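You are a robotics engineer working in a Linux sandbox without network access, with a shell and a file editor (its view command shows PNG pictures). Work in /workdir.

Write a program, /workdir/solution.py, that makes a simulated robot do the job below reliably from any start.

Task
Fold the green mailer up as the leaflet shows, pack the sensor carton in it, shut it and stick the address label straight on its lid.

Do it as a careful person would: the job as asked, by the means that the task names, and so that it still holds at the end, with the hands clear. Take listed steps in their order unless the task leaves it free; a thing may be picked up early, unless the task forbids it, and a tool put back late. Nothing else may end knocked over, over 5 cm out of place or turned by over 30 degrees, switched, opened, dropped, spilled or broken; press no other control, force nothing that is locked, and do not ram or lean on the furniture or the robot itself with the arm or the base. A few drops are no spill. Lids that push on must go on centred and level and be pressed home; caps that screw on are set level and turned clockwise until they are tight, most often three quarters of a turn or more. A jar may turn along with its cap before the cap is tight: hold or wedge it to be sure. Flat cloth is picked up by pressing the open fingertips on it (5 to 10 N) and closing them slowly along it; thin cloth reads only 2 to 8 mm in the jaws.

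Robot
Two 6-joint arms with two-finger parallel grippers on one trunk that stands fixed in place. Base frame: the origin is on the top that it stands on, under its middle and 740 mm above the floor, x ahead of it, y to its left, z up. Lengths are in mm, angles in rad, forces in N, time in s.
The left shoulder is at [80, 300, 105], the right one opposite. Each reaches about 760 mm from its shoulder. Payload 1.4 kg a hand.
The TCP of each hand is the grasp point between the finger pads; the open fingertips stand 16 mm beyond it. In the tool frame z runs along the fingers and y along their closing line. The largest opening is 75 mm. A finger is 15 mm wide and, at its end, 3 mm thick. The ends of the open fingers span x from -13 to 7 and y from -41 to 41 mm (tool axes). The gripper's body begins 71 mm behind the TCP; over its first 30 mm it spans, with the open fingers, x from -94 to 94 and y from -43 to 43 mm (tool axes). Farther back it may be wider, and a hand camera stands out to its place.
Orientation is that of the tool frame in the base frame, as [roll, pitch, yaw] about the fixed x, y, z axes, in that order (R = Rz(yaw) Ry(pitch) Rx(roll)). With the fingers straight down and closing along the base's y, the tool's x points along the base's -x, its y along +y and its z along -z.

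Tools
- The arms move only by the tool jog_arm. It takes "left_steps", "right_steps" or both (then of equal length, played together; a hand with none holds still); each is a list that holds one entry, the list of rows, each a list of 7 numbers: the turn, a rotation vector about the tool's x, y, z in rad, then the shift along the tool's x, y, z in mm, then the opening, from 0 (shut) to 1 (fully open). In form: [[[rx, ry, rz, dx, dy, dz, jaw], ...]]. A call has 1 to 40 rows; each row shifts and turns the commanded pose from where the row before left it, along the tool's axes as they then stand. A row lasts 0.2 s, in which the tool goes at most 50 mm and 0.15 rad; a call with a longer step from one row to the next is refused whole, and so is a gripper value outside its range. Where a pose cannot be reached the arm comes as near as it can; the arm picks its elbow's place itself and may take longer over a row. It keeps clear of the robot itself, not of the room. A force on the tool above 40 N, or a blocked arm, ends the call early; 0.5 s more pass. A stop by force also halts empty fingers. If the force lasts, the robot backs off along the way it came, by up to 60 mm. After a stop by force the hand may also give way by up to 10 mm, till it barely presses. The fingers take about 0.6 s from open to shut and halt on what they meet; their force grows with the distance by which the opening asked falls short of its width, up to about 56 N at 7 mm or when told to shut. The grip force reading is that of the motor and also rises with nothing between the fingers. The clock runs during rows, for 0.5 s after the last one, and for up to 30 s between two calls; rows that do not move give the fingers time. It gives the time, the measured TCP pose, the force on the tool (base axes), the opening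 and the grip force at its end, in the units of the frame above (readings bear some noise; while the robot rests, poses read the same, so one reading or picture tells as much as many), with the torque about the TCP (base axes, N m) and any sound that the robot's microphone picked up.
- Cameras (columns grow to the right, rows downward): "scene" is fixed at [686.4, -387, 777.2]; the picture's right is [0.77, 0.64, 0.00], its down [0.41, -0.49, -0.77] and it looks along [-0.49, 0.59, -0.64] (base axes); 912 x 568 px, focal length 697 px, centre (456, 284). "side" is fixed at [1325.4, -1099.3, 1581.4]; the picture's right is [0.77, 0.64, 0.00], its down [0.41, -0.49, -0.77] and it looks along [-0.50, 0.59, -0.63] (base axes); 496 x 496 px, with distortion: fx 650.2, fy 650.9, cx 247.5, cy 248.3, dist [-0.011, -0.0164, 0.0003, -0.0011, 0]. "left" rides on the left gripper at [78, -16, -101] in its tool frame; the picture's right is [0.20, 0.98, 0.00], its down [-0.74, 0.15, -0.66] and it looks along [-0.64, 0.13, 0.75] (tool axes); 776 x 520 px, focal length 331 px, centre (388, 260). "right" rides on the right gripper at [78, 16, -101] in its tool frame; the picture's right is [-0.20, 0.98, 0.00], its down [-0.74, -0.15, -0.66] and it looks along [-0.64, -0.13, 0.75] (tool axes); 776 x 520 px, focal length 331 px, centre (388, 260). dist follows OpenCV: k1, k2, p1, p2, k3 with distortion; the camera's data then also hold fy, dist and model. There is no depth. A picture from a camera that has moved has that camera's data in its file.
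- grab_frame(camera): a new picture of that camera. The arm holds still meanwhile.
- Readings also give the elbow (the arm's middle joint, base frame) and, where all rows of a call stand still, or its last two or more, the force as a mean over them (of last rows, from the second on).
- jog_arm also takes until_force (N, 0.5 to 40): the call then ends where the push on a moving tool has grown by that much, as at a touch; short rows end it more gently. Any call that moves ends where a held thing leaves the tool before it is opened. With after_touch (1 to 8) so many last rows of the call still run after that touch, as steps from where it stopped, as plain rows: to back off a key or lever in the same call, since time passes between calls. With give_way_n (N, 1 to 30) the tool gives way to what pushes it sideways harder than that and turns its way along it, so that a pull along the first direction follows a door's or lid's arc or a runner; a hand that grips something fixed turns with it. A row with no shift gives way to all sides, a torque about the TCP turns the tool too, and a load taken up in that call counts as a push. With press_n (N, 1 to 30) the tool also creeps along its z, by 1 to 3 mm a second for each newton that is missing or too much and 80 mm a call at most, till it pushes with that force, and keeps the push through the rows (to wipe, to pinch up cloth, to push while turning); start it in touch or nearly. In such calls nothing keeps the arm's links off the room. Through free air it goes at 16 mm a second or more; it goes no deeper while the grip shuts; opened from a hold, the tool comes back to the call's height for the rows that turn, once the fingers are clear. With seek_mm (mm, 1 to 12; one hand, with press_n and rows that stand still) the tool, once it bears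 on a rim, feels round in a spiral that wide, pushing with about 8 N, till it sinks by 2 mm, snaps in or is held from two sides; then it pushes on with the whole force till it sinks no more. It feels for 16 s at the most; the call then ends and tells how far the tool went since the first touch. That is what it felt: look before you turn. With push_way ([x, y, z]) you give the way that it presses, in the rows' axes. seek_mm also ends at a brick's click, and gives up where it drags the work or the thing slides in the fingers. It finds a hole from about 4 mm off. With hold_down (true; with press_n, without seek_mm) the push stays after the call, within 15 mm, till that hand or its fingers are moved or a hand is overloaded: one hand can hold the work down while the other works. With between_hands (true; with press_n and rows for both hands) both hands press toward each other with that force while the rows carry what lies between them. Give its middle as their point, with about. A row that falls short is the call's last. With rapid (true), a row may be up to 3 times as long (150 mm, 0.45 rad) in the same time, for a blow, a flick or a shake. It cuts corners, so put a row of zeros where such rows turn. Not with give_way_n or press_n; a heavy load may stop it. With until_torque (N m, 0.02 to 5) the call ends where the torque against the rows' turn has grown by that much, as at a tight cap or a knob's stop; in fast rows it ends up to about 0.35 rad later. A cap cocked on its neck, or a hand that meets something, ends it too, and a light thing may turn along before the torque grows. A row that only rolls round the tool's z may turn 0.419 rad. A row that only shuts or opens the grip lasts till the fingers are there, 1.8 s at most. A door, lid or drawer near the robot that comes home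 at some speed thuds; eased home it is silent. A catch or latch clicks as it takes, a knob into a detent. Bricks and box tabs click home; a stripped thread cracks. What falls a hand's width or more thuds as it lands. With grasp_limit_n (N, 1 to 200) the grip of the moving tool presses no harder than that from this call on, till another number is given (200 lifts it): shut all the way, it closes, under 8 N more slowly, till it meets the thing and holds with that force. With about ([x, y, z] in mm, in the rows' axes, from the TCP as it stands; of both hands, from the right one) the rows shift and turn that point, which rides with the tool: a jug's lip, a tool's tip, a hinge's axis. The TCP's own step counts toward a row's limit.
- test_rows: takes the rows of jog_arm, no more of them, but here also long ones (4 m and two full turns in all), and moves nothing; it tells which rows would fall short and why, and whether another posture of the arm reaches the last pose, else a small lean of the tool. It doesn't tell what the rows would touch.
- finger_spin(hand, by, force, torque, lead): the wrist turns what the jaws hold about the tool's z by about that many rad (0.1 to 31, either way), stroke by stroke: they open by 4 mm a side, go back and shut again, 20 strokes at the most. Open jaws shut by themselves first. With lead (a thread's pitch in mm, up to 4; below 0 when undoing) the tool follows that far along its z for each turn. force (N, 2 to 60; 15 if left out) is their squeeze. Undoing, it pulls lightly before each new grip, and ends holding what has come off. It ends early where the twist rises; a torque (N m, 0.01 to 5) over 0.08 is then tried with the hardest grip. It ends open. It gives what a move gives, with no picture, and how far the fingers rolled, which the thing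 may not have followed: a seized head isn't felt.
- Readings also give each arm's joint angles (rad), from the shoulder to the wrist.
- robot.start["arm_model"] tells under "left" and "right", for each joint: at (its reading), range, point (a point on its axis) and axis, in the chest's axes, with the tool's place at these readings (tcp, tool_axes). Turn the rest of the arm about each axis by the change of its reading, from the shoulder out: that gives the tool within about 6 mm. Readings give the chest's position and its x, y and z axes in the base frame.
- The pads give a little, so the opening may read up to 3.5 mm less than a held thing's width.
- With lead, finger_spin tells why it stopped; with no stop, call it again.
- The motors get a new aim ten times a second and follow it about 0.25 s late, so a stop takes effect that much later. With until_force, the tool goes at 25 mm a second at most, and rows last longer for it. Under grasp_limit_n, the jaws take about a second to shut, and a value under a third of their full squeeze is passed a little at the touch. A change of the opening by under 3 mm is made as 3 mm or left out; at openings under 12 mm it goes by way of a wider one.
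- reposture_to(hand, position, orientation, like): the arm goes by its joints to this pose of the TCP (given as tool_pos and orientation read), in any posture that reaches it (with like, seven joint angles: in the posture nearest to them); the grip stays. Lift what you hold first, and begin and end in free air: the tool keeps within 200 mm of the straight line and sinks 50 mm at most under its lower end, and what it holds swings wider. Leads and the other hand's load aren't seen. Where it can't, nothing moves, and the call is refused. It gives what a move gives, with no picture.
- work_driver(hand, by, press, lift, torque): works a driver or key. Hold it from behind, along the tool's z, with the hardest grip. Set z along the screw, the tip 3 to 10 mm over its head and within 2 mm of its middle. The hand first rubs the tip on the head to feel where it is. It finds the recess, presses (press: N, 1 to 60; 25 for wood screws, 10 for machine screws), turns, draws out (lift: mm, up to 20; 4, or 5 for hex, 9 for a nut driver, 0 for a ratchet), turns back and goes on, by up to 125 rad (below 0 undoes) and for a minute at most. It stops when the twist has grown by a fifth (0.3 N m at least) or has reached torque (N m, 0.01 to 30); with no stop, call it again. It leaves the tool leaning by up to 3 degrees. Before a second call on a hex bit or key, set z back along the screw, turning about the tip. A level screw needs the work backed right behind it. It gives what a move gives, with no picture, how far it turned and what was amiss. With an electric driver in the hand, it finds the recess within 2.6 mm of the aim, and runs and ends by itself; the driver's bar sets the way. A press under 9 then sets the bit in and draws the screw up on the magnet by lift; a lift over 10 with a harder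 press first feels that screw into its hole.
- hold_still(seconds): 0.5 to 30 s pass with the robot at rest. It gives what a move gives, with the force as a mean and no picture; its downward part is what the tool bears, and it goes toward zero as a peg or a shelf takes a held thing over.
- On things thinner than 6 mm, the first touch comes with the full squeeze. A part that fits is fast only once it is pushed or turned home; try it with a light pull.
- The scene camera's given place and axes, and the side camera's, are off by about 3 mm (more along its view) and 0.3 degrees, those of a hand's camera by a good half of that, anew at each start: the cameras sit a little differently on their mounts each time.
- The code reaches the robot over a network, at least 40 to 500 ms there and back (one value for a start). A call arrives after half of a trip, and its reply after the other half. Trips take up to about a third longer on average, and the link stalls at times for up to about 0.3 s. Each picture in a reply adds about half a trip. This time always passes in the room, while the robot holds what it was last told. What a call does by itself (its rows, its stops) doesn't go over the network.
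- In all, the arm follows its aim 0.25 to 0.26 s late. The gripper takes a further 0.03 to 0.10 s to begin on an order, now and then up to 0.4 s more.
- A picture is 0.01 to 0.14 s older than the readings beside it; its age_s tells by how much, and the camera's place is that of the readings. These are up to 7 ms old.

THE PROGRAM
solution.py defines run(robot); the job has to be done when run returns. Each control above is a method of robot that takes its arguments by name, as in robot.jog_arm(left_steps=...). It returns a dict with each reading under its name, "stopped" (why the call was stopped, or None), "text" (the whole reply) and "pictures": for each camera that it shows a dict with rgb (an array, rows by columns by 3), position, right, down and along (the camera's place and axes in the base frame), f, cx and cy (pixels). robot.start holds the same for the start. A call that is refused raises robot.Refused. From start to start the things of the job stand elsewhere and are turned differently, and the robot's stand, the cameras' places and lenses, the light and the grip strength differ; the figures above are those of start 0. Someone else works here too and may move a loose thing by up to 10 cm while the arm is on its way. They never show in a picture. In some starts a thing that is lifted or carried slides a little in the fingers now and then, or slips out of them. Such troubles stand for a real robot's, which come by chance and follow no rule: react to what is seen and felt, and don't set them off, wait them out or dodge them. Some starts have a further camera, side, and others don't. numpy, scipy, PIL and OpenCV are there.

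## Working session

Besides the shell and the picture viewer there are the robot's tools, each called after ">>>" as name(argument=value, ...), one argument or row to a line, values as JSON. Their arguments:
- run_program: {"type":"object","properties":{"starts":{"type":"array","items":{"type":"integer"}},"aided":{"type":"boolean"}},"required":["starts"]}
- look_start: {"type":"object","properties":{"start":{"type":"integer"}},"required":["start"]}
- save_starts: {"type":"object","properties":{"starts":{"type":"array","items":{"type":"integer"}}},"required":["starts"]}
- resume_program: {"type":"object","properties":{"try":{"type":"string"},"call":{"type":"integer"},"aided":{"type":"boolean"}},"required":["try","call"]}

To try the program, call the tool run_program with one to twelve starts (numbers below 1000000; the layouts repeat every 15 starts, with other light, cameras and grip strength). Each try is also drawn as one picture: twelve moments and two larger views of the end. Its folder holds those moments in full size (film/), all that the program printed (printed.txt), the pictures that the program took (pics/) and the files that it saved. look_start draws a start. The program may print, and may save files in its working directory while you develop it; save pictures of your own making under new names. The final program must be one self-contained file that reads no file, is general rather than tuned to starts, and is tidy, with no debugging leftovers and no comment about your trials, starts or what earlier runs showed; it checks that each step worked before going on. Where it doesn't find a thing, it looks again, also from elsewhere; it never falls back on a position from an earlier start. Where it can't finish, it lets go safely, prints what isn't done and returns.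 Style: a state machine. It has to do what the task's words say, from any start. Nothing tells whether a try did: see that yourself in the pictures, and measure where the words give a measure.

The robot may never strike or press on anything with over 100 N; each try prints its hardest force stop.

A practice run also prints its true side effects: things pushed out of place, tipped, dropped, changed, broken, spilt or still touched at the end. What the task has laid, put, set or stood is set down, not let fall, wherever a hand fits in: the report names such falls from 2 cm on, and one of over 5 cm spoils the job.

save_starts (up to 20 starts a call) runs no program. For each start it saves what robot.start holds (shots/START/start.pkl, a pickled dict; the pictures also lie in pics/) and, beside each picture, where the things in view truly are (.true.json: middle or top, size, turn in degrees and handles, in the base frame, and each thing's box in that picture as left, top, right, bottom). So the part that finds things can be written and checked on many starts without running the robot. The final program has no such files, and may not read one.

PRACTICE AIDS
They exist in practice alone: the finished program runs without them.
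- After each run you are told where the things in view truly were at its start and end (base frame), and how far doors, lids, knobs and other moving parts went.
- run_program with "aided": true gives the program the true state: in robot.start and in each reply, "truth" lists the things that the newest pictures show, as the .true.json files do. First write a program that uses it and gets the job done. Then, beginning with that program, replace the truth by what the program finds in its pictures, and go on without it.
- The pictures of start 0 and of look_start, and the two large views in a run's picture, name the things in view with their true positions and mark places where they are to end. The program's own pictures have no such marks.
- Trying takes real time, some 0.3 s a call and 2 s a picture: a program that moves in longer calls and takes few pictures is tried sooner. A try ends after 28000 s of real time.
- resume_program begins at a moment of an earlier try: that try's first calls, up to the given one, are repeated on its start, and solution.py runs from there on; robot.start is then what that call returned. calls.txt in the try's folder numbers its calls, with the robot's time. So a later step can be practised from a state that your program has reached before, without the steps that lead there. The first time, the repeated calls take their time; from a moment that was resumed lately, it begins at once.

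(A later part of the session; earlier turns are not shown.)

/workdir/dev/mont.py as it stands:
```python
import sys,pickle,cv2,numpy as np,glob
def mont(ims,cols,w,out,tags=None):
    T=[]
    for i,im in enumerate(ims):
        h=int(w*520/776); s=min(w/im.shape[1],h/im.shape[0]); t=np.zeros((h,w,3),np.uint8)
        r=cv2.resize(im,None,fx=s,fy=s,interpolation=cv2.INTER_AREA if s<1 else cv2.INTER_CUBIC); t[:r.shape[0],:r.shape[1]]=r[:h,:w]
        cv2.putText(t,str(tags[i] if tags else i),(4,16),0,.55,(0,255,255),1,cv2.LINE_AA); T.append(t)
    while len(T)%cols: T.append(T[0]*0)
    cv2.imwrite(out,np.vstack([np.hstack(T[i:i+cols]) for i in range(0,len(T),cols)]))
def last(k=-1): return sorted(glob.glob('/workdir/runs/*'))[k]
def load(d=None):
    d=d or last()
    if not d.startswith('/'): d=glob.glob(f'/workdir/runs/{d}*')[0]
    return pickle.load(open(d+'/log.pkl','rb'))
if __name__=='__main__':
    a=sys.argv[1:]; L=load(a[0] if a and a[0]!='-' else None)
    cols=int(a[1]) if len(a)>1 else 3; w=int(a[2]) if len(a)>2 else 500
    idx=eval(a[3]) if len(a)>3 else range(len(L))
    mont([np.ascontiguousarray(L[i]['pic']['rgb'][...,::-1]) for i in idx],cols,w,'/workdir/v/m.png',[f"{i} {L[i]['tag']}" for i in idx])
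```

>>> resume_program(
  try="032_start1",
  call=296,
  aided=true,
)

```text
start 1: the program ran to its end; ended at 770 s after 22 calls; force stops 0; side effects: none; picture: runs/033_start1/film.png
truly, at the start (base frame, mm): green mailer middle [199.0, 242.0, 2.0], turned 103.0 degrees; sensor carton middle [136.0, -116.0, 16.0], turned 91.0 degrees; green mailer inside top [195.0, 241.0, 3.0], turned 103.0 degrees; address label middle [124.0, 554.0, 75.0], turned 91.0 degrees; green mailer front wall middle [282.0, 262.0, 2.0], turned to 0.0 degrees (shut 90.0, open 0.0); green mailer right front ear middle [256.0, 368.0, 2.0], turned to -0.0 degrees (shut 90.0, open 0.0); green mailer left front ear middle [307.0, 154.0, 2.0], turned to -0.0 degrees (shut 90.0, open 0.0); green mailer right outer wall middle [172.0, 356.0, 2.0], turned to -0.0 degrees (shut 90.0, open 0.0); green mailer left outer wall middle [226.0, 127.0, 2.0], turned to -0.0 degrees (shut 90.0, open 0.0); green mailer right wall top middle [164.0, 388.0, 2.0], turned to 0.0 degrees (shut 90.0, open 0.0); green mailer left wall top middle [234.0, 96.0, 2.0], turned to 0.0 degrees (shut 90.0, open 0.0); green mailer right inner wall middle [157.0, 418.0, 2.0], turned to 0.0 degrees (shut 90.0, open 0.0); green mailer left inner wall middle [241.0, 65.0, 2.0], turned to 0.0 degrees (shut 90.0, open 0.0); green mailer back wall middle [116.0, 222.0, 2.0], turned to -0.0 degrees (shut 90.0, open 0.0); green mailer right back ear middle [92.0, 329.0, 2.0], turned to 0.0 degrees (shut 90.0, open 0.0); green mailer left back ear middle [143.0, 115.0, 2.0], turned to 0.0 degrees (shut 90.0, open 0.0)
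truly, at the end (base frame, mm): green mailer middle [325.0, 57.0, 2.0], turned -97.0 degrees; sensor carton middle [320.0, 60.0, 19.0], turned 84.0 degrees; green mailer inside top [329.0, 56.0, 3.0], turned -97.0 degrees; address label middle [124.0, 554.0, 75.0], turned 91.0 degrees; green mailer front wall middle [269.0, 64.0, 30.0], turned to 89.3 degrees (shut 90.0, open 0.0); green mailer right wall top middle [315.0, -28.0, 60.0], turned to 79.9 degrees (shut 90.0, open 0.0); green mailer right lid wing middle [352.0, -37.0, 115.0], turned to 52.9 degrees (shut 90.0, open 0.0); green mailer right front ear middle [283.0, -24.0, 29.0], turned to 89.5 degrees (shut 90.0, open 0.0); green mailer left wall top middle [335.0, 141.0, 60.0], turned to 78.5 degrees (shut 90.0, open 0.0); green mailer right outer wall middle [314.0, -31.0, 31.0], turned to 89.6 degrees (shut 90.0, open 0.0); green mailer right inner wall middle [315.0, -24.0, 32.0], turned to 99.3 degrees (shut 90.0, open 0.0); green mailer left inner wall middle [335.0, 137.0, 32.0], turned to 100.7 degrees (shut 90.0, open 0.0); green mailer left lid wing middle [371.0, 138.0, 115.0], turned to 63.3 degrees (shut 90.0, open 0.0); green mailer left outer wall middle [336.0, 144.0, 31.0], turned to 89.6 degrees (shut 90.0, open 0.0); green mailer lid middle [380.0, 50.0, 114.0], turned to 1.2 degrees (shut 90.0, open 0.0); green mailer tuck flap middle [378.0, 50.0, 195.0], turned to -0.9 degrees (shut 90.0, open 0.0)
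truly, parts that move: green mailer front wall turns from 90 (shut) to 0 (open) degrees: 0 at the start, 0 to 89.3 on the way, 89.3 at the end; green mailer right front ear turns from 90 (shut) to 0 (open) degrees: -0 at the start, -0 to 89.5 on the way, 89.5 at the end; green mailer left front ear turns from 90 (shut) to 0 (open) degrees: -0 at the start, -0 to 89.5 on the way, 89.5 at the end; green mailer right outer wall turns from 90 (shut) to 0 (open) degrees: -0 at the start, -0 to 89.6 on the way, 89.6 at the end; green mailer left outer wall turns from 90 (shut) to 0 (open) degrees: -0 at the start, -0 to 89.6 on the way, 89.6 at the end; green mailer right wall top turns from 90 (shut) to 0 (open) degrees: 0 at the start, 0 to 79.9 on the way, 79.9 at the end; green mailer left wall top turns from 90 (shut) to 0 (open) degrees: 0 at the start, 0 to 78.5 on the way, 78.5 at the end; green mailer right inner wall turns from 90 (shut) to 0 (open) degrees: 0 at the start, 0 to 99.3 on the way, 99.3 at the end
  wings {'left':('left',((-188,-110),-50,-1),35),'right':('right',((-188,110), l [  24.7 -402.5  144.2] F[-0.  0.  0.] gap 0.0/45  | [ 328.    5. -179.] 0 c296
   look 0 l [50 52] err [-2.4 -1.6 -0.1] [w-=2]
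   look 1 r [73 78] err [-1.7 -0.3  0. ] [w-=2]
  step 2 l [ -58.4 -109.7  131.6] F[1. 1. 1.] gap 23.9/0  | [ 328.    5. -179.] 0 c301
   r [-57.7 109.6 135.6] F[0. 1. 0.] gap 23.9/0  | [ 328.    5. -179.] 0 c301
  step 3 l [ -58.5 -109.6  131.2] F[0. 0. 1.] gap 1.9/59  | [ 326.    6. -180.] 0 c302
   r [-57.1 110.  133. ] F[ 1. -0.  1.] gap 1.9/59  | [ 326.    6. -180.] 0 c302
  step 7 l [-28.7 -88.5 131.6] F[ 0.  1. -0.] gap 1.9/59  | [326.   6. 179.] 0 c303
   r [-26.   87.5 133.3] F[-1. -3. -1.] gap 1.9/59  | [326.   6. 179.] 0 c303
  step 9 l [-21.9 -61.4 130.8] F[-0.  3. -1.] gap 10.8/2  | [328.  11. 179.] 0 c304
   r [-18.5  62.  132.3] F[-1. -3. -1.] gap 12.7/1  | [328.  11. 179.] 0 c304
  step 12 l [ 17.1 -41.  106.5] F[1. 0. 0.] gap 13.6/0  | [325.  57. 173.] 0 c307
   r [ 20.9  41.9 106.1] F[-0. -1.  0.] gap 12.7/0  | [325.  57. 173.] 0 c307
  step 14 l [ 10.9 -70.1 100.4] F[ 0. -1. -0.] gap 19.8/0  | [325.  57. 173.] 0 c311
   r [ 14.2  71.5 100. ] F[-1.  0.  1.] gap 19.5/0  | [325.  57. 173.] 0 c311
  step 15 l [ 47.5 -82.5 108.9] F[ 1. -1. -1.] gap 19.8/0  | [325.  57. 173.] 0 c312
   r [ 50.7  82.5 111.1] F[-1. -1. -0.] gap 19.5/0  | [325.  57. 173.] 0 c312
   look 6 slr [  0 272] err [  1.3 -52.3   8. ] LI+34 [w+=88] [w-=88]
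   ADOPT
  wings  | [325.  57. 173.] 0 c318
CHECKPOINT wings 318
```

```bash
cd /workdir/dev; python3 mont.py 033 2 776 "[2,3]"; ls ../runs/033_start1/film | head -20; cat ../runs/033_start1/calls.txt | tail -24 | head -16
```

```text
00_679s.png
01_679s.png
02_715s.png
03_715s.png
04_733s.png
05_733s.png
06_764s.png
07_764s.png
08_768s.png
09_768s.png
10_770s.png
11_770s.png
295 732.7 s jog_arm
296 733.1 s grab_frame
297 736.0 s jog_arm
298 736.4 s grab_frame
299 739.3 s jog_arm
300 739.7 s grab_frame
301 742.0 s jog_arm
302 743.9 s jog_arm
303 747.2 s jog_arm
304 750.1 s jog_arm
305 750.5 s grab_frame
306 751.1 s grab_frame
307 754.6 s jog_arm
308 755.0 s grab_frame
309 755.6 s grab_frame
310 759.8 s hold_still
```

View /workdir/v/m.png

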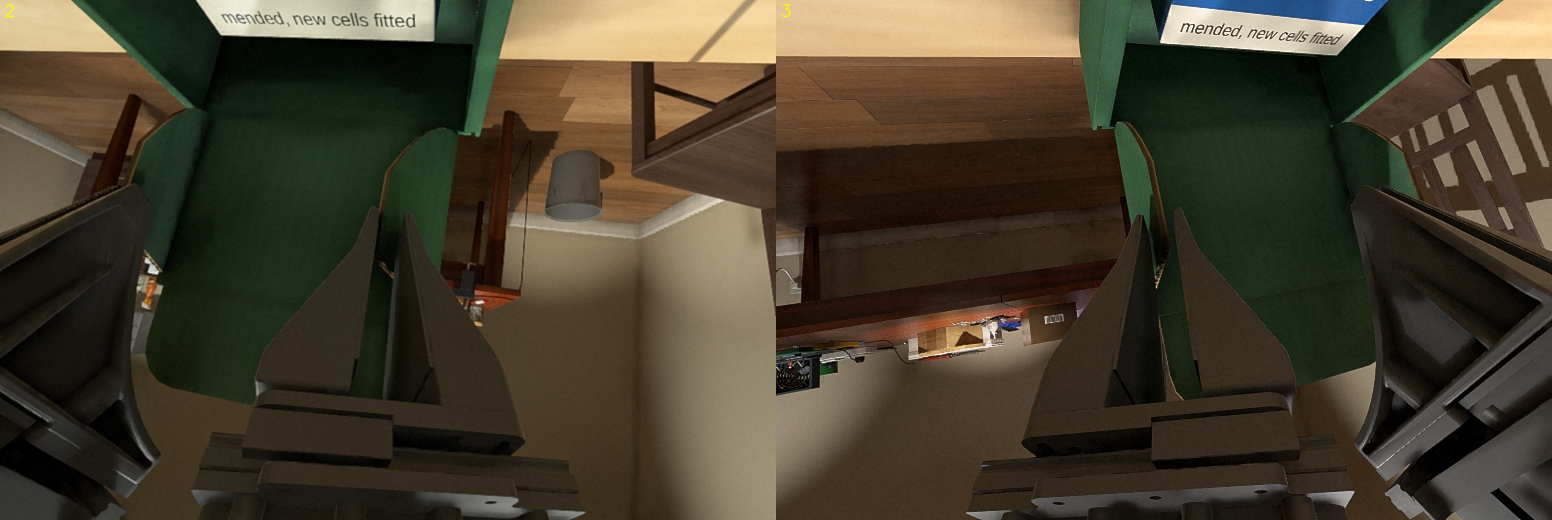

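```bash
cd /workdir; ls; wc -l src/*.py dev/*.py; cat src/e_pack.py; cat dev/exp.py
```

```text
dev
pics
runs
shots
solution.py
src
start0
v
   331 src/a_geom.py
   315 src/b_vision.py
   294 src/c_motion.py
   534 src/d_fold.py
   173 src/e_pack.py
    39 dev/cal.py
    16 dev/des.py
    34 dev/dj.py
    30 dev/dry.py
    14 dev/exp.py
    57 dev/flat.py
    63 dev/h.py
    16 dev/hand.py
   127 dev/lib.py
    19 dev/mont.py
    70 dev/prim.py
    12 dev/t1.py
     4 dev/t10.py
    16 dev/t11.py
     7 dev/t12.py
    48 dev/t2.py
    12 dev/t20.py
     5 dev/t21.py
     8 dev/t3.py
    15 dev/t4.py
     7 dev/t5.py
    21 dev/t6.py
     9 dev/t7.py
    13 dev/t8.py
    14 dev/t9.py
    33 dev/tv.py
    16 dev/tv2.py
  2372 total
from d_fold import *


# ---------------------------------------------------------------- packing and shutting

CARTON = vec(115, 56, 32)
WINGS = {RIGHT: ("wing", 1), LEFT: ("wing", -1)}


class Packer(Folder):
    """Ways to pack the carton and to shut the lid over it."""

    def carton_steps(self, carton, lean, flip, turn, tilt, shift):
        """The carton goes in tilted, so that the hand keeps off the open lid."""
        hold = placed((0, 0, 19), attitude(vec(sin(lean), 0, -cos(lean)), flip * X), TIP)
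        goal = self.tracker.base() @ frame((shift, 0, CARD + CARTON[1] / 2 * sin(tilt)), rot(Y, tilt) @ rot(Z, turn))
        start, end = carton @ hold, goal @ hold
        lifted, over = frame(78 * Z) @ start, frame(goal[:3, 2] * 74) @ end
        touch = ["carton", "base"]
        return [Step(frame(55 * Z) @ start, 75), Step(start, 75, touch=touch),
                *(Step(blend(lifted, over, t), CARTON[1], touch=touch) for t in np.linspace(0, 1, 6)),
                Step(end, CARTON[1] + 5, frames=self.posed({"lid": -LID_BACK}), touch=touch)]

    def pack(self, carton):
        options = [(-abs(lean) / 10 - tilt / 4, hand, (lean, flip, turn, tilt, shift))
                   for hand, lean, flip, turn, tilt, shift
                   in product(HANDS, (0, 15, -15), SIDES, (90, -90), (6, 10, 14), (-8, -4, 0, 4))]
        hand, details = self.approach("pack the carton", partial(self.carton_steps, carton), options)
        steps = self.carton_steps(carton, *details)
        self.move(hand, steps[:1])
        self.trim(hand, steps[0])
        self.move(hand, steps[1:2], 12)
        self.set_gap(hand, 0, grasp_limit_n=20)
        self.trace("gripped", hand)
        for step in steps[2:]:
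            step.gap = 0
        self.move(hand, steps[2:-1], 20)
        self.trace("over", hand)
        self.view(hand)
        self.move(hand, steps[-1:], 10)
        self.trace("down", hand)
        self.draw_off(hand, CARTON[1] + 6, 70)
        del self.things["carton"]
        self.expect(shift=4)
        self.look("scene", hand)

    def wing_steps(self, hand, grip, low):
        """Bend the wing in the grip, push it past square with the outer fingertip, and lower the lid."""
        wing, rest, lid = WINGS[hand], self.tracker.angle(WINGS[hand]), self.tracker.angle("lid")

        def posed(angle, lid):
            return self.posed({"lid": lid, **{name: angle for name in WINGS.values()}})

        def gripping(angle, gap=0.0):
            return self.grip_step(wing, grip, posed(angle, lid), gap)

        def wedging(angle, lid, push, gap=12.5, off=0.0):
            frames, outer = posed(angle, lid), TIP - grip[2] * gap / 2 * Y
            R = self.grip_step(wing, grip, posed(72, lid)).pose[:3, :3]
            force = push * (frames[wing][:3, 2] + frames["lid"][:3, :3] @ vec(0.3, 0, 0.1 * (lid > 3)))
            return Step(placed(apply(frames[wing], (*grip[0], -off)), R, outer), gap, force, outer,
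                        frames=frames, touch=[wing])

        around, leaving = gripping(rest, 24), wedging(89, low, 0, 20, 4)
        return [Step(around.pose @ frame(-40 * Z), 24), around, *map(gripping, np.linspace(rest, 74, 5)),
                wedging(80, lid, 3), wedging(94, 0, 6), *(wedging(94, angle, 6) for angle in np.linspace(0, low, 4)[1:]),
                wedging(90, low, 0), leaving, Step(leaving.pose @ frame(-40 * Z), 20, frames=leaving.frames)]

    def wing_options(self, hand, low):
        side = WINGS[hand][1]
        return [(0, hand, (hand, ((-188, side * 110), side * lean, flip), low))
                for lean, flip in product((35, 40, 45, 50, 55, 60), SIDES)]

    def fold_wings(self, low):
        plans = {hand: self.choose("fold the wings", self.wing_steps, self.wing_options(hand, low))[1] for hand in HANDS}
        self.trace("wings", LEFT, plans)
        for hand in HANDS:
            self.arrive(hand, self.wing_steps(*plans[hand]))
        steps = {hand: self.wing_steps(*plans[hand]) for hand in HANDS}

        def together(first, last, pace, **options):
            if not self.play({hand: self.aims(hand, steps[hand][first:last]) for hand in HANDS}, pace, **options):
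                raise Failed("the hands were stopped at the wings")
            self.trace("step %d" % last, LEFT); self.trace("", RIGHT)

        together(0, 2, 12)
        together(2, 3, 12, grasp_limit_n=GRIP)
        together(3, 7, 12)
        together(7, 9, 8)
        self.view(LEFT); self.view(RIGHT)
        together(9, 12, 6)
        self.view(LEFT); self.view(RIGHT)
        self.wait(3)
        together(12, 14, 8)
        together(14, 15, 12)
        self.expect({"lid": low, **{name: 88 for name in WINGS.values()}}, 5, 4)
        self.look("scene", *HANDS)

    def brace(self, hand):
        """Hold the mailer down by the top of a side wall."""
        side = WINGS[hand][1]

        def steps_of(heading, pitch, roll):
            base = self.tracker.base()
            R = base[:3, :3] @ aimed(-side * (90 + heading), pitch, side * roll)
            down = placed(apply(base, (-15, side * 84.5, WALL + 7)), R, TIP)
            return [Step(frame(18 * Z - R[:, 2] * 20) @ down), Step(frame(5 * Z) @ down),
                    *[Step(frame(-3 * Z) @ down, force=-2 * Z)] * 3]

        options = [(-heading / 10 - abs(roll - 180) / 30, hand, (heading, pitch, roll))
                   for heading, pitch, roll in product((0, 15, 30), (25, 35, 45), (180, 135, 225, 90, 270))]
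        _, details = self.approach("brace the mailer", steps_of, options)
        steps = steps_of(*details)
        self.move(hand, steps[:2], 10)
        self.trim(hand, steps[1])
        self.move(hand, steps[2:], 10)
        self.hold_down(hand, 17, 0)
        self.trace("braces", hand)

    def tuck_steps(self, first, last):
        """A fingertip bends the tuck flap past square and then draws it down behind the front wall."""
        lid, rest, panel = self.tracker.angle("lid"), self.tracker.angle("tuck"), PANELS["tuck"]
        stages = [(lid, rest - 22, 0)] + [(lid + (50 - lid) * t, rest + (112 - rest) * t, -1)
                                          for t in np.linspace(0, 1, 8)] + [(58, 112, 3), (65, 112, 3), (70, 110, 3)]
        steps = []
        for lid, tuck, pull in stages:
            heading, pitch, roll = first + (last - first) * np.clip((lid + tuck - 40) / 120, 0, 1)
            frames = self.posed({"lid": lid, "tuck": tuck})
            pose = self.touching("tuck", (-225 - 31, 0), self.tracker.base()[:3, :3] @ aimed(180 + heading, pitch, roll), frames)
            push = max(0, panel.stiffness * min(tuck - rest, 0.44 * tuck + 7) / 31)
            force = frames["tuck"][:3, :3] @ vec(-pull * min(push, 1), 0, push)
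            steps.append(Step(pose, force=force, frames=self.posed({"lid": lid, "tuck": max(tuck, rest)}), touch=["tuck"]))
        return [Step(steps[0].pose @ frame(-30 * Z))] + steps

    def tuck_in(self):
        hand = opposite(*self.holding)
        side = WINGS[hand][1]
        options = [(-(first[0] + last[0]) / 30, hand, (vec(*first, roll) * (side, 1, side), vec(*last, roll) * (side, 1, side)))
                   for first, last, roll in product(((30, 75), (50, 68), (70, 58)), ((25, 40), (45, 40), (25, 52)), (90, 135, 180, 225))]
        hand, details = self.approach("tuck the flap in", self.tuck_steps, options)
        steps = self.tuck_steps(*details)
        for i, step in enumerate(steps):
            self.move(hand, [step], 8)
            if i == 9: self.trim(hand, step)
            self.trace("tuck %d" % i, hand)
            if i in (5, 9, 12): self.view(hand); self.view("scene")
        self.move(hand, [Step(steps[-1].pose @ frame(-40 * Z))], 10)
        self.expect({"lid": 70, "tuck": 97}, 5, 3)
        self.look("scene", hand)

    def shut_steps(self, heading, pitch, roll):
        R, lid = self.tracker.base()[:3, :3] @ aimed(180 + heading, pitch, roll), self.tracker.angle("lid")
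        steps = []
        for angle, push in [(lid - 15, 0), *((angle, 6) for angle in np.linspace(lid, 92, 4))]:
            frames = self.posed({"lid": angle, "tuck": 90})
            steps.append(Step(self.touching("lid", (-205, 0), R, frames), force=push * frames["lid"][:3, 2],
                              frames=self.posed({"lid": max(angle, lid)}), touch=["lid", "tuck"]))
        return steps

    def shut_lid(self):
        self.release()
        options = [(pitch / 10 - heading / 10, hand, (WINGS[hand][1] * heading, pitch, WINGS[hand][1] * roll))
                   for hand, heading, pitch, roll in product(HANDS, (0, 30), (85, 70, 55), (180, 135, -135))]
        hand, details = self.approach("shut the lid", self.shut_steps, options)
        steps = self.shut_steps(*details)
        self.move(hand, steps, 6)
        self.trace("down", hand)
        self.bear(hand, -10 * Z)
        self.trace("pressed", hand)
        self.wait(8)
        self.move(hand, steps[:1], 8)
        self.expect({"lid": 89, "tuck": 90}, 4, 3)
        self.look("scene", hand)
from dj import *
from d_fold import *
CK=('032_start1','packed')
def run(robot):
    c,p=begin(robot,ck=CK,cls=J)
    try: go(c,p)
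    finally: p.save()
def go(c,p):
    t=c.tracker
    c.fold_wings(35); c.trace('wings'); checkpoint(c,'wings')
    if t.angle('lid')<22: return
    c.brace(LEFT); checkpoint(c,'braced'); c.tuck_in(); c.trace('tucked'); checkpoint(c,'tucked')
    if t.angle('tuck')<85 or t.angle('lid')<60: return
    c.shut_lid(); c.trace('shut'); c.park(LEFT); c.park(RIGHT); c.wait(20); c.look('scene'); c.trace('end'); checkpoint(c,'shut')
```

```bash
cd /workdir; cat src/a_geom.py
```

```text
import cv2
import numpy as np
from scipy.ndimage import map_coordinates
from scipy.spatial import ConvexHull, cKDTree
from scipy.spatial.transform import Rotation

LEFT, RIGHT = "left", "right"
HANDS = (LEFT, RIGHT)
X, Y, Z = np.eye(3)


# ---------------------------------------------------------------- geometry

def vec(*v):
    return np.array(v, float)


def unit(v):
    return np.asarray(v, float) / np.linalg.norm(v)


def sin(degrees):
    return np.sin(np.radians(degrees))


def cos(degrees):
    return np.cos(np.radians(degrees))


def cross(a, b):
    return vec(a[1] * b[2] - a[2] * b[1], a[2] * b[0] - a[0] * b[2], a[0] * b[1] - a[1] * b[0])


def rotv(v):
    return cv2.Rodrigues(np.asarray(v, float))[0]


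def logv(R):
    return Rotation.from_matrix(R).as_rotvec()


def rot(axis, degrees):
    return rotv(np.asarray(axis, float) * np.radians(degrees))


def frame(p=(0, 0, 0), R=np.eye(3), blank=np.eye(4)):
    T = blank.copy()
    T[:3, :3], T[:3, 3] = R, p
    return T


def inv(T):
    return frame(-T[:3, :3].T @ T[:3, 3], T[:3, :3].T)


def apply(T, points):
    return np.asarray(points, float) @ T[:3, :3].T + T[:3, 3]


def turn_about(point, axis, degrees):
    R = rot(axis, degrees)
    return frame(point - R @ point, R)


def blend(A, B, t):
    R = A[:3, :3] @ rotv(t * logv(A[:3, :3].T @ B[:3, :3]))
    return frame(A[:3, 3] * (1 - t) + B[:3, 3] * t, R)


def orthonormal(M):
    u, _, vt = np.linalg.svd(M)
    return u @ vt


def attitude(along, camera_side):
    """Tool axes with the fingers pointing `along` and the camera toward `camera_side`."""
    z = unit(along)
    x = unit(camera_side - z * (z @ camera_side))
    return np.array([x, cross(z, x), z]).T


def aimed(heading, pitch, roll):
    """Tool axes with the fingers toward `heading`, `pitch` under the level; the camera is on top at roll 0."""
    return rot(Z, heading) @ rot(Y, 90 + pitch) @ rot(Z, 180 + roll)


def placed(point, R, tool_point):
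    """The tool pose with axes R that puts `tool_point` (tool frame) at `point`."""
    return frame(np.asarray(point, float) - R @ np.asarray(tool_point, float), R)


def cuboid(xs, ys, zs):
    return np.array([(x, y, z) for x in xs for y in ys for z in zs], float)


# ---------------------------------------------------------------- the arms

JOINTS = [0, 1, 3, 4, 5, 6]
SERVO_STIFFNESS = vec(80, 80, 80, 10, 10, 10)  # N m / rad
TIP = vec(-3, 0, 16)                           # middle of the fingertips, tool frame
BALL = np.array([unit(p) for p in cuboid((-1, 0, 1), (-1, 0, 1), (-1, 0, 1)) if p.any()])


class Arm:
    """Kinematics of one arm, in terms of its readings."""

    def __init__(self, start, hand):
        model, chest = start["arm_model"][hand], vec(*start["chest position"])
        self.home = np.array(model["at"])[JOINTS]
        self.limits = np.array(model["range"])[JOINTS]
        self.points = np.array(model["point"])[JOINTS] + chest
        self.axes = np.array([unit(a) for a in np.array(model["axis"])[JOINTS]])
        self.tool = frame(model["tcp"] + chest, orthonormal(np.array(model["tool_axes"]).T))
        self.camera_y = -18 if hand == LEFT else 18
        self.parts = {}
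        self.limits[1, 0] = -0.9    # the upper arm doesn't lean far back
        self.limits[2] = 0.35, 2.8  # the elbow is neither straight nor folded onto the arm
        wrist = self.points[5] + self.axes[5] * ((self.points[4] - self.points[5]) @ self.axes[5])
        self.wrist = apply(inv(self.tool), wrist)
        self.radial, self.across = np.cross(self.axes[1], Z), np.cross(self.axes[5], self.axes[4])
        self.plane = [self.flat(point) for point in (*self.points[1:4], wrist)]

    def chain(self, q):
        """The tool pose, and a point on and the direction of each joint's axis."""
        T, points, axes = np.eye(4), [], []
        for p, a, d in zip(self.points, self.axes, q - self.home):
            points.append(apply(T, p))
            axes.append(T[:3, :3] @ a)
            R = rotv(a * d)
            T = T @ frame(p - R @ p, R)
        return T @ self.tool, np.array(points), np.array(axes)

    def pose(self, q):
        return self.chain(q)[0]

    def jacobian(self, q):
        T, points, axes = self.chain(q)
        return T, np.vstack([np.cross(axes, T[:3, 3] - points).T, axes.T])

    def flat(self, point):
        """A place in the arm's plane at its home readings, as reach + 1j * height."""
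        return (point - self.points[0]) @ self.radial + 1j * point[2]

    def solve(self, T):
        """The joint angles for pose T, stops aside; None if it is too far."""
        wrist = apply(T, self.wrist) - self.points[0]
        swing = np.angle((wrist[0] + 1j * wrist[1]) / (self.radial[0] + 1j * self.radial[1]))
        R = rotv(-swing * Z) @ T[:3, :3] @ self.tool[:3, :3].T
        now, home = R @ self.axes[5], self.axes[5]
        yaw = np.arcsin(home @ self.axes[1]) - np.arcsin(np.clip(now @ self.axes[1], -1, 1))
        yaw *= np.sign(self.across @ self.axes[1])
        pitch = -np.angle((now @ self.radial + 1j * now[2]) / (home @ self.radial + 1j * home[2]))
        shoulder, elbow, knuckle, rest = self.plane
        goal = (np.hypot(*wrist[:2]) + 1j * (wrist[2] + self.points[0][2])
                - (rest - knuckle) * np.exp(-1j * pitch) - shoulder)
        upper, fore = elbow - shoulder, knuckle - elbow
        cosine = (abs(goal) ** 2 + abs(upper) ** 2 - abs(fore) ** 2) / (2 * abs(goal) * abs(upper))
        if abs(cosine) > 1:
            return None
        raised = goal / abs(goal) * abs(upper) * np.exp(1j * np.arccos(cosine))
        first, second = -np.angle(raised / upper), -np.angle((goal - raised) / fore)
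        rolled = (rotv(pitch * self.axes[1]) @ rotv(yaw * self.axes[4])).T @ R @ self.axes[4]
        roll = np.arctan2(rolled @ self.across, rolled @ self.axes[4])
        turns = vec(swing * self.axes[0][2], first, second - first, pitch - second, yaw, roll)
        middle = self.limits.mean(1)
        return middle + (self.home + turns - middle + np.pi) % (2 * np.pi) - np.pi

    def margin(self, q):
        """The least distance of the joints from their stops."""
        return -np.inf if q is None else np.minimum(q - self.limits[:, 0], self.limits[:, 1] - q).min()

    def weight_torques(self, q):
        """Rough torques (N m) that the arm's own weight puts on its joints."""
        T, P, axes = self.chain(q)
        places = np.array([(P[1] + P[2]) / 2, (P[2] + P[3]) / 2, P[3], P[4], P[5], apply(T, (-44, 0, -90))])
        masses, borne_by = vec(1.4, 1.0, 0.4, 0.4, 0.4, 0.7), vec(1, 2, 3, 3, 4, 5)
        borne = masses * (borne_by >= np.arange(6)[:, None])
        levers = borne @ places - borne.sum(1)[:, None] * P
        return 9.8e-3 * (levers[:, 0] * axes[:, 1] - levers[:, 1] * axes[:, 0])

    def hand_parts(self, gap):
        """The convex bodies (tool frame) that cover the two fingers, the rail, the motor and the camera."""
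        gap = round(gap)
        if gap not in self.parts:
            tip = np.array([(4, 0, 16), (-9, 0, 16), (4, 3, 16), (-9, 3, 16), (5, 0, -17), (-40, 0, -17),
                            (5, 8, -17), (-40, 8, -17)], float) + (0, gap / 2, 0)
            root = np.array([(5, 0, -17), (-40, 0, -17), (5, 8, -17), (-40, 8, -17), (5, -2, -52), (5, 27, -42),
                             (-108, -2, -52), (-108, 34, -44)], float) + (0, gap / 2, 0)
            half, mirror = max(56, gap / 2 + 45), (1, -1, 1)
            self.parts[gap] = [Body(points) for points in (
                tip, tip * mirror, root, root * mirror, cuboid((-100, 5), (-half, half), (-82, -50)),
                cuboid((-76, -16), (-30, 30), (-215, -82)), cuboid((-16, 80), (-24, 24), (-124, -108)),
                BALL * 22 + (86, self.camera_y, -111))]
        return self.parts[gap]

    def links(self, joint_points):
        """The foot and the links as capsules: two ends and a radius each."""
        P = joint_points
        return [(P[0] * (1, 1, 0) + 30 * Z, P[1], 52), (P[1], P[2], 48), (P[2], P[3], 68), (P[3], P[5], 48)]


class Body:
    """A convex body."""

    def __init__(self, points):
        hull = ConvexHull(points)
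        self.corners, self.planes = points[hull.vertices], np.unique(hull.equations.round(4), axis=0)
        pairs = self.corners[:, None], self.corners[None]
        spots = np.vstack([(pairs[0] * t + pairs[1] * (1 - t)).reshape(-1, 3) for t in (0, 0.2, 0.4)])
        self.cloud = np.vstack([self.corners, spots[np.unique((spots / 16).round(), axis=0, return_index=True)[1]]])

    def distance(self, points):
        return (points @ self.planes[:, :3].T + self.planes[:, 3]).max(1).min()


def capsule_distance(points, a, b, radius):
    along = np.clip((points - a) @ (b - a) / ((b - a) @ (b - a)), 0, 1)
    return np.linalg.norm(points - a - along[:, None] * (b - a), axis=1).min() - radius


# ---------------------------------------------------------------- the mailer
# Mailer frame: origin on the table under the middle of the base, x toward the front wall, z up.
# Sides are named by the sign of y.

CARD = 3.0
HALF_DEPTH, HALF_WIDTH = 56.5, 88.0
WALL = 58.0
SIDES = (1, -1)


class Panel:
    """One stiff panel of the blank; it folds upward about its crease."""

    def __init__(self, parent, crease, outward, corners, cut):
        self.parent = parent
        self.crease = vec(*crease, CARD / 2)
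        self.outward = vec(*outward, 0)
        self.axis = np.cross(self.outward, Z)
        self.corners = np.array(corners, float)
        self.length = ((self.corners - crease) @ outward).max()
        self.stiffness = 0.031 * np.ptp(self.corners @ self.axis[:2])  # N mm / degree
        middle = self.corners.mean(0)
        self.spots, self.normals = np.zeros((0, 3)), np.zeros((0, 3))
        for line in cut:
            line = np.array(line, float)
            for a, b in zip(line, line[1:]):
                count = int(np.linalg.norm(b - a) / 4)
                along = unit(b - a)
                normal = vec(along[1], -along[0], 0)
                normal *= np.sign(normal[:2] @ (a - middle))
                spots = a + (b - a) * ((np.arange(count) + 0.5) / max(count, 1))[:, None]
                self.spots = np.vstack([self.spots, np.c_[spots, np.zeros(count)]])
                self.normals = np.vstack([self.normals, np.tile(normal, (count, 1))])
        hull = cv2.convexHull(self.corners.astype(np.float32))[:, 0].astype(float)
        edges = np.roll(hull, -1, 0) - hull
        inward = np.c_[-edges[:, 1], edges[:, 0]] / np.linalg.norm(edges, axis=1)[:, None]
        self.fence = inward, (inward * hull).sum(1)
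        low, high = hull.min(0), hull.max(0)
        grid = cuboid(np.arange(low[0], high[0], 12), np.arange(low[1], high[1], 12), [0])[:, :2]
        rim = [a + e * t for a, e in zip(hull, edges) for t in np.arange(0, 1, 7 / np.linalg.norm(e))]
        cloud = np.vstack([grid[self.depth_inside(grid) > 4], rim])
        self.cloud = np.c_[cloud, np.full(len(cloud), CARD / 2)]

    def depth_inside(self, xy):
        return (xy @ self.fence[0].T - self.fence[1]).min(-1)


def make_panels():
    def both(half):
        return half + [(u, -v) for u, v in half[::-1]]

    def each(*lines):
        return [[(u, s * v) for u, v in line] for line in lines for s in SIDES]

    tuck = [(-225, 73.3), (-258, 72.6), (-267.4, 69.2), (-273.2, 63), (-276.5, 55)]
    panels = {
        "base": Panel(None, (0, 0), (1, 0), both([(-56.5, 88), (56.5, 88)]),
                      each([(19, 80.0), (41, 80.0)], [(-19, 80.0), (-41, 80.0)])),
        "front": Panel("base", (56.5, 0), (1, 0), both([(56.5, 85), (114.5, 85)]),
                       each([(114.5, 12), (114.5, 84)])),
        "back": Panel("base", (-56.5, 0), (-1, 0), both([(-56.5, 85), (-115, 85)]), []),
        "lid": Panel("back", (-115, 0), (-1, 0), both([(-115, 77), (-225, 77)]), []),
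        "tuck": Panel("lid", (-225, 0), (-1, 0), both(tuck), [both(tuck)]),
    }
    for s in SIDES:
        def side(points):
            return [(u, s * v) for u, v in points]

        for wall, f in (("front", 1), ("back", -1)):
            ear = side([(f * u, v) for u, v in
                        [(112.5, 85), (111, 113), (97, 138), (63.5, 138), (60.5, 135), (60, 85)]])
            panels[wall + " ear", s] = Panel(wall, (0, s * 85), (0, s), ear, [ear])
        outer = side([(58.2, 88), (58.2, 146.4), (-58.2, 146.4), (-58.2, 88)])
        panels["outer", s] = Panel("base", (0, s * 88), (0, s), outer, [outer[:2], outer[2:]])
        panels["top", s] = Panel(("outer", s), (0, s * 146.4), (0, s),
                                 side([(54, 146.4), (54, 153), (-54, 153), (-54, 146.4)]), [])
        inner = side([(54, 153), (51.1, 209.6), (-51.1, 209.6), (-54, 153)])
        panels["inner", s] = Panel(("top", s), (0, s * 153), (0, s), inner,
                                   [side([(54, 153), (51.1, 209.6), (41, 209.6)]), side([(19, 209.6), (-19, 209.6)]),
                                    side([(-41, 209.6), (-51.1, 209.6), (-54, 153)])])
        wing = side([(-218.3, 77), (-201.3, 126.7), (-164, 126.7), (-155, 121.5), (-142.6, 113), (-128.8, 101),
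                     (-118.6, 85.3), (-117, 77)])
        panels["wing", s] = Panel("lid", (0, s * 77), (0, s), wing, [wing[:-1]])
    return panels


PANELS = make_panels()
CREASES = list(PANELS)[1:]


def panel_frames(base, angles):
    """For each panel the motion that takes it from the flat blank to where it is."""
    frames = {"base": base}
    for name in CREASES:
        panel = PANELS[name]
        frames[name] = frames[panel.parent] @ turn_about(panel.crease, panel.axis, angles[name])
    return frames


def panels_hit(frames, eye, points):
    """For each panel, how far along the rays from `eye` (1 = at `points`) it is met; inf for a miss."""
    hits = {}
    for name, T in frames.items():
        back = inv(T)
        start, ends = apply(back, eye), apply(back, points)
        face = CARD if start[2] > CARD / 2 else 0.0
        rays = ends - start
        t = (face - start[2]) / np.where(np.abs(rays[:, 2]) < 1e-9, 1e-9, rays[:, 2])
        inside = PANELS[name].depth_inside(start[:2] + rays[:, :2] * t[:, None]) > 0
        hits[name] = np.where(inside & (t > 0), t, np.inf)
    return hits
```

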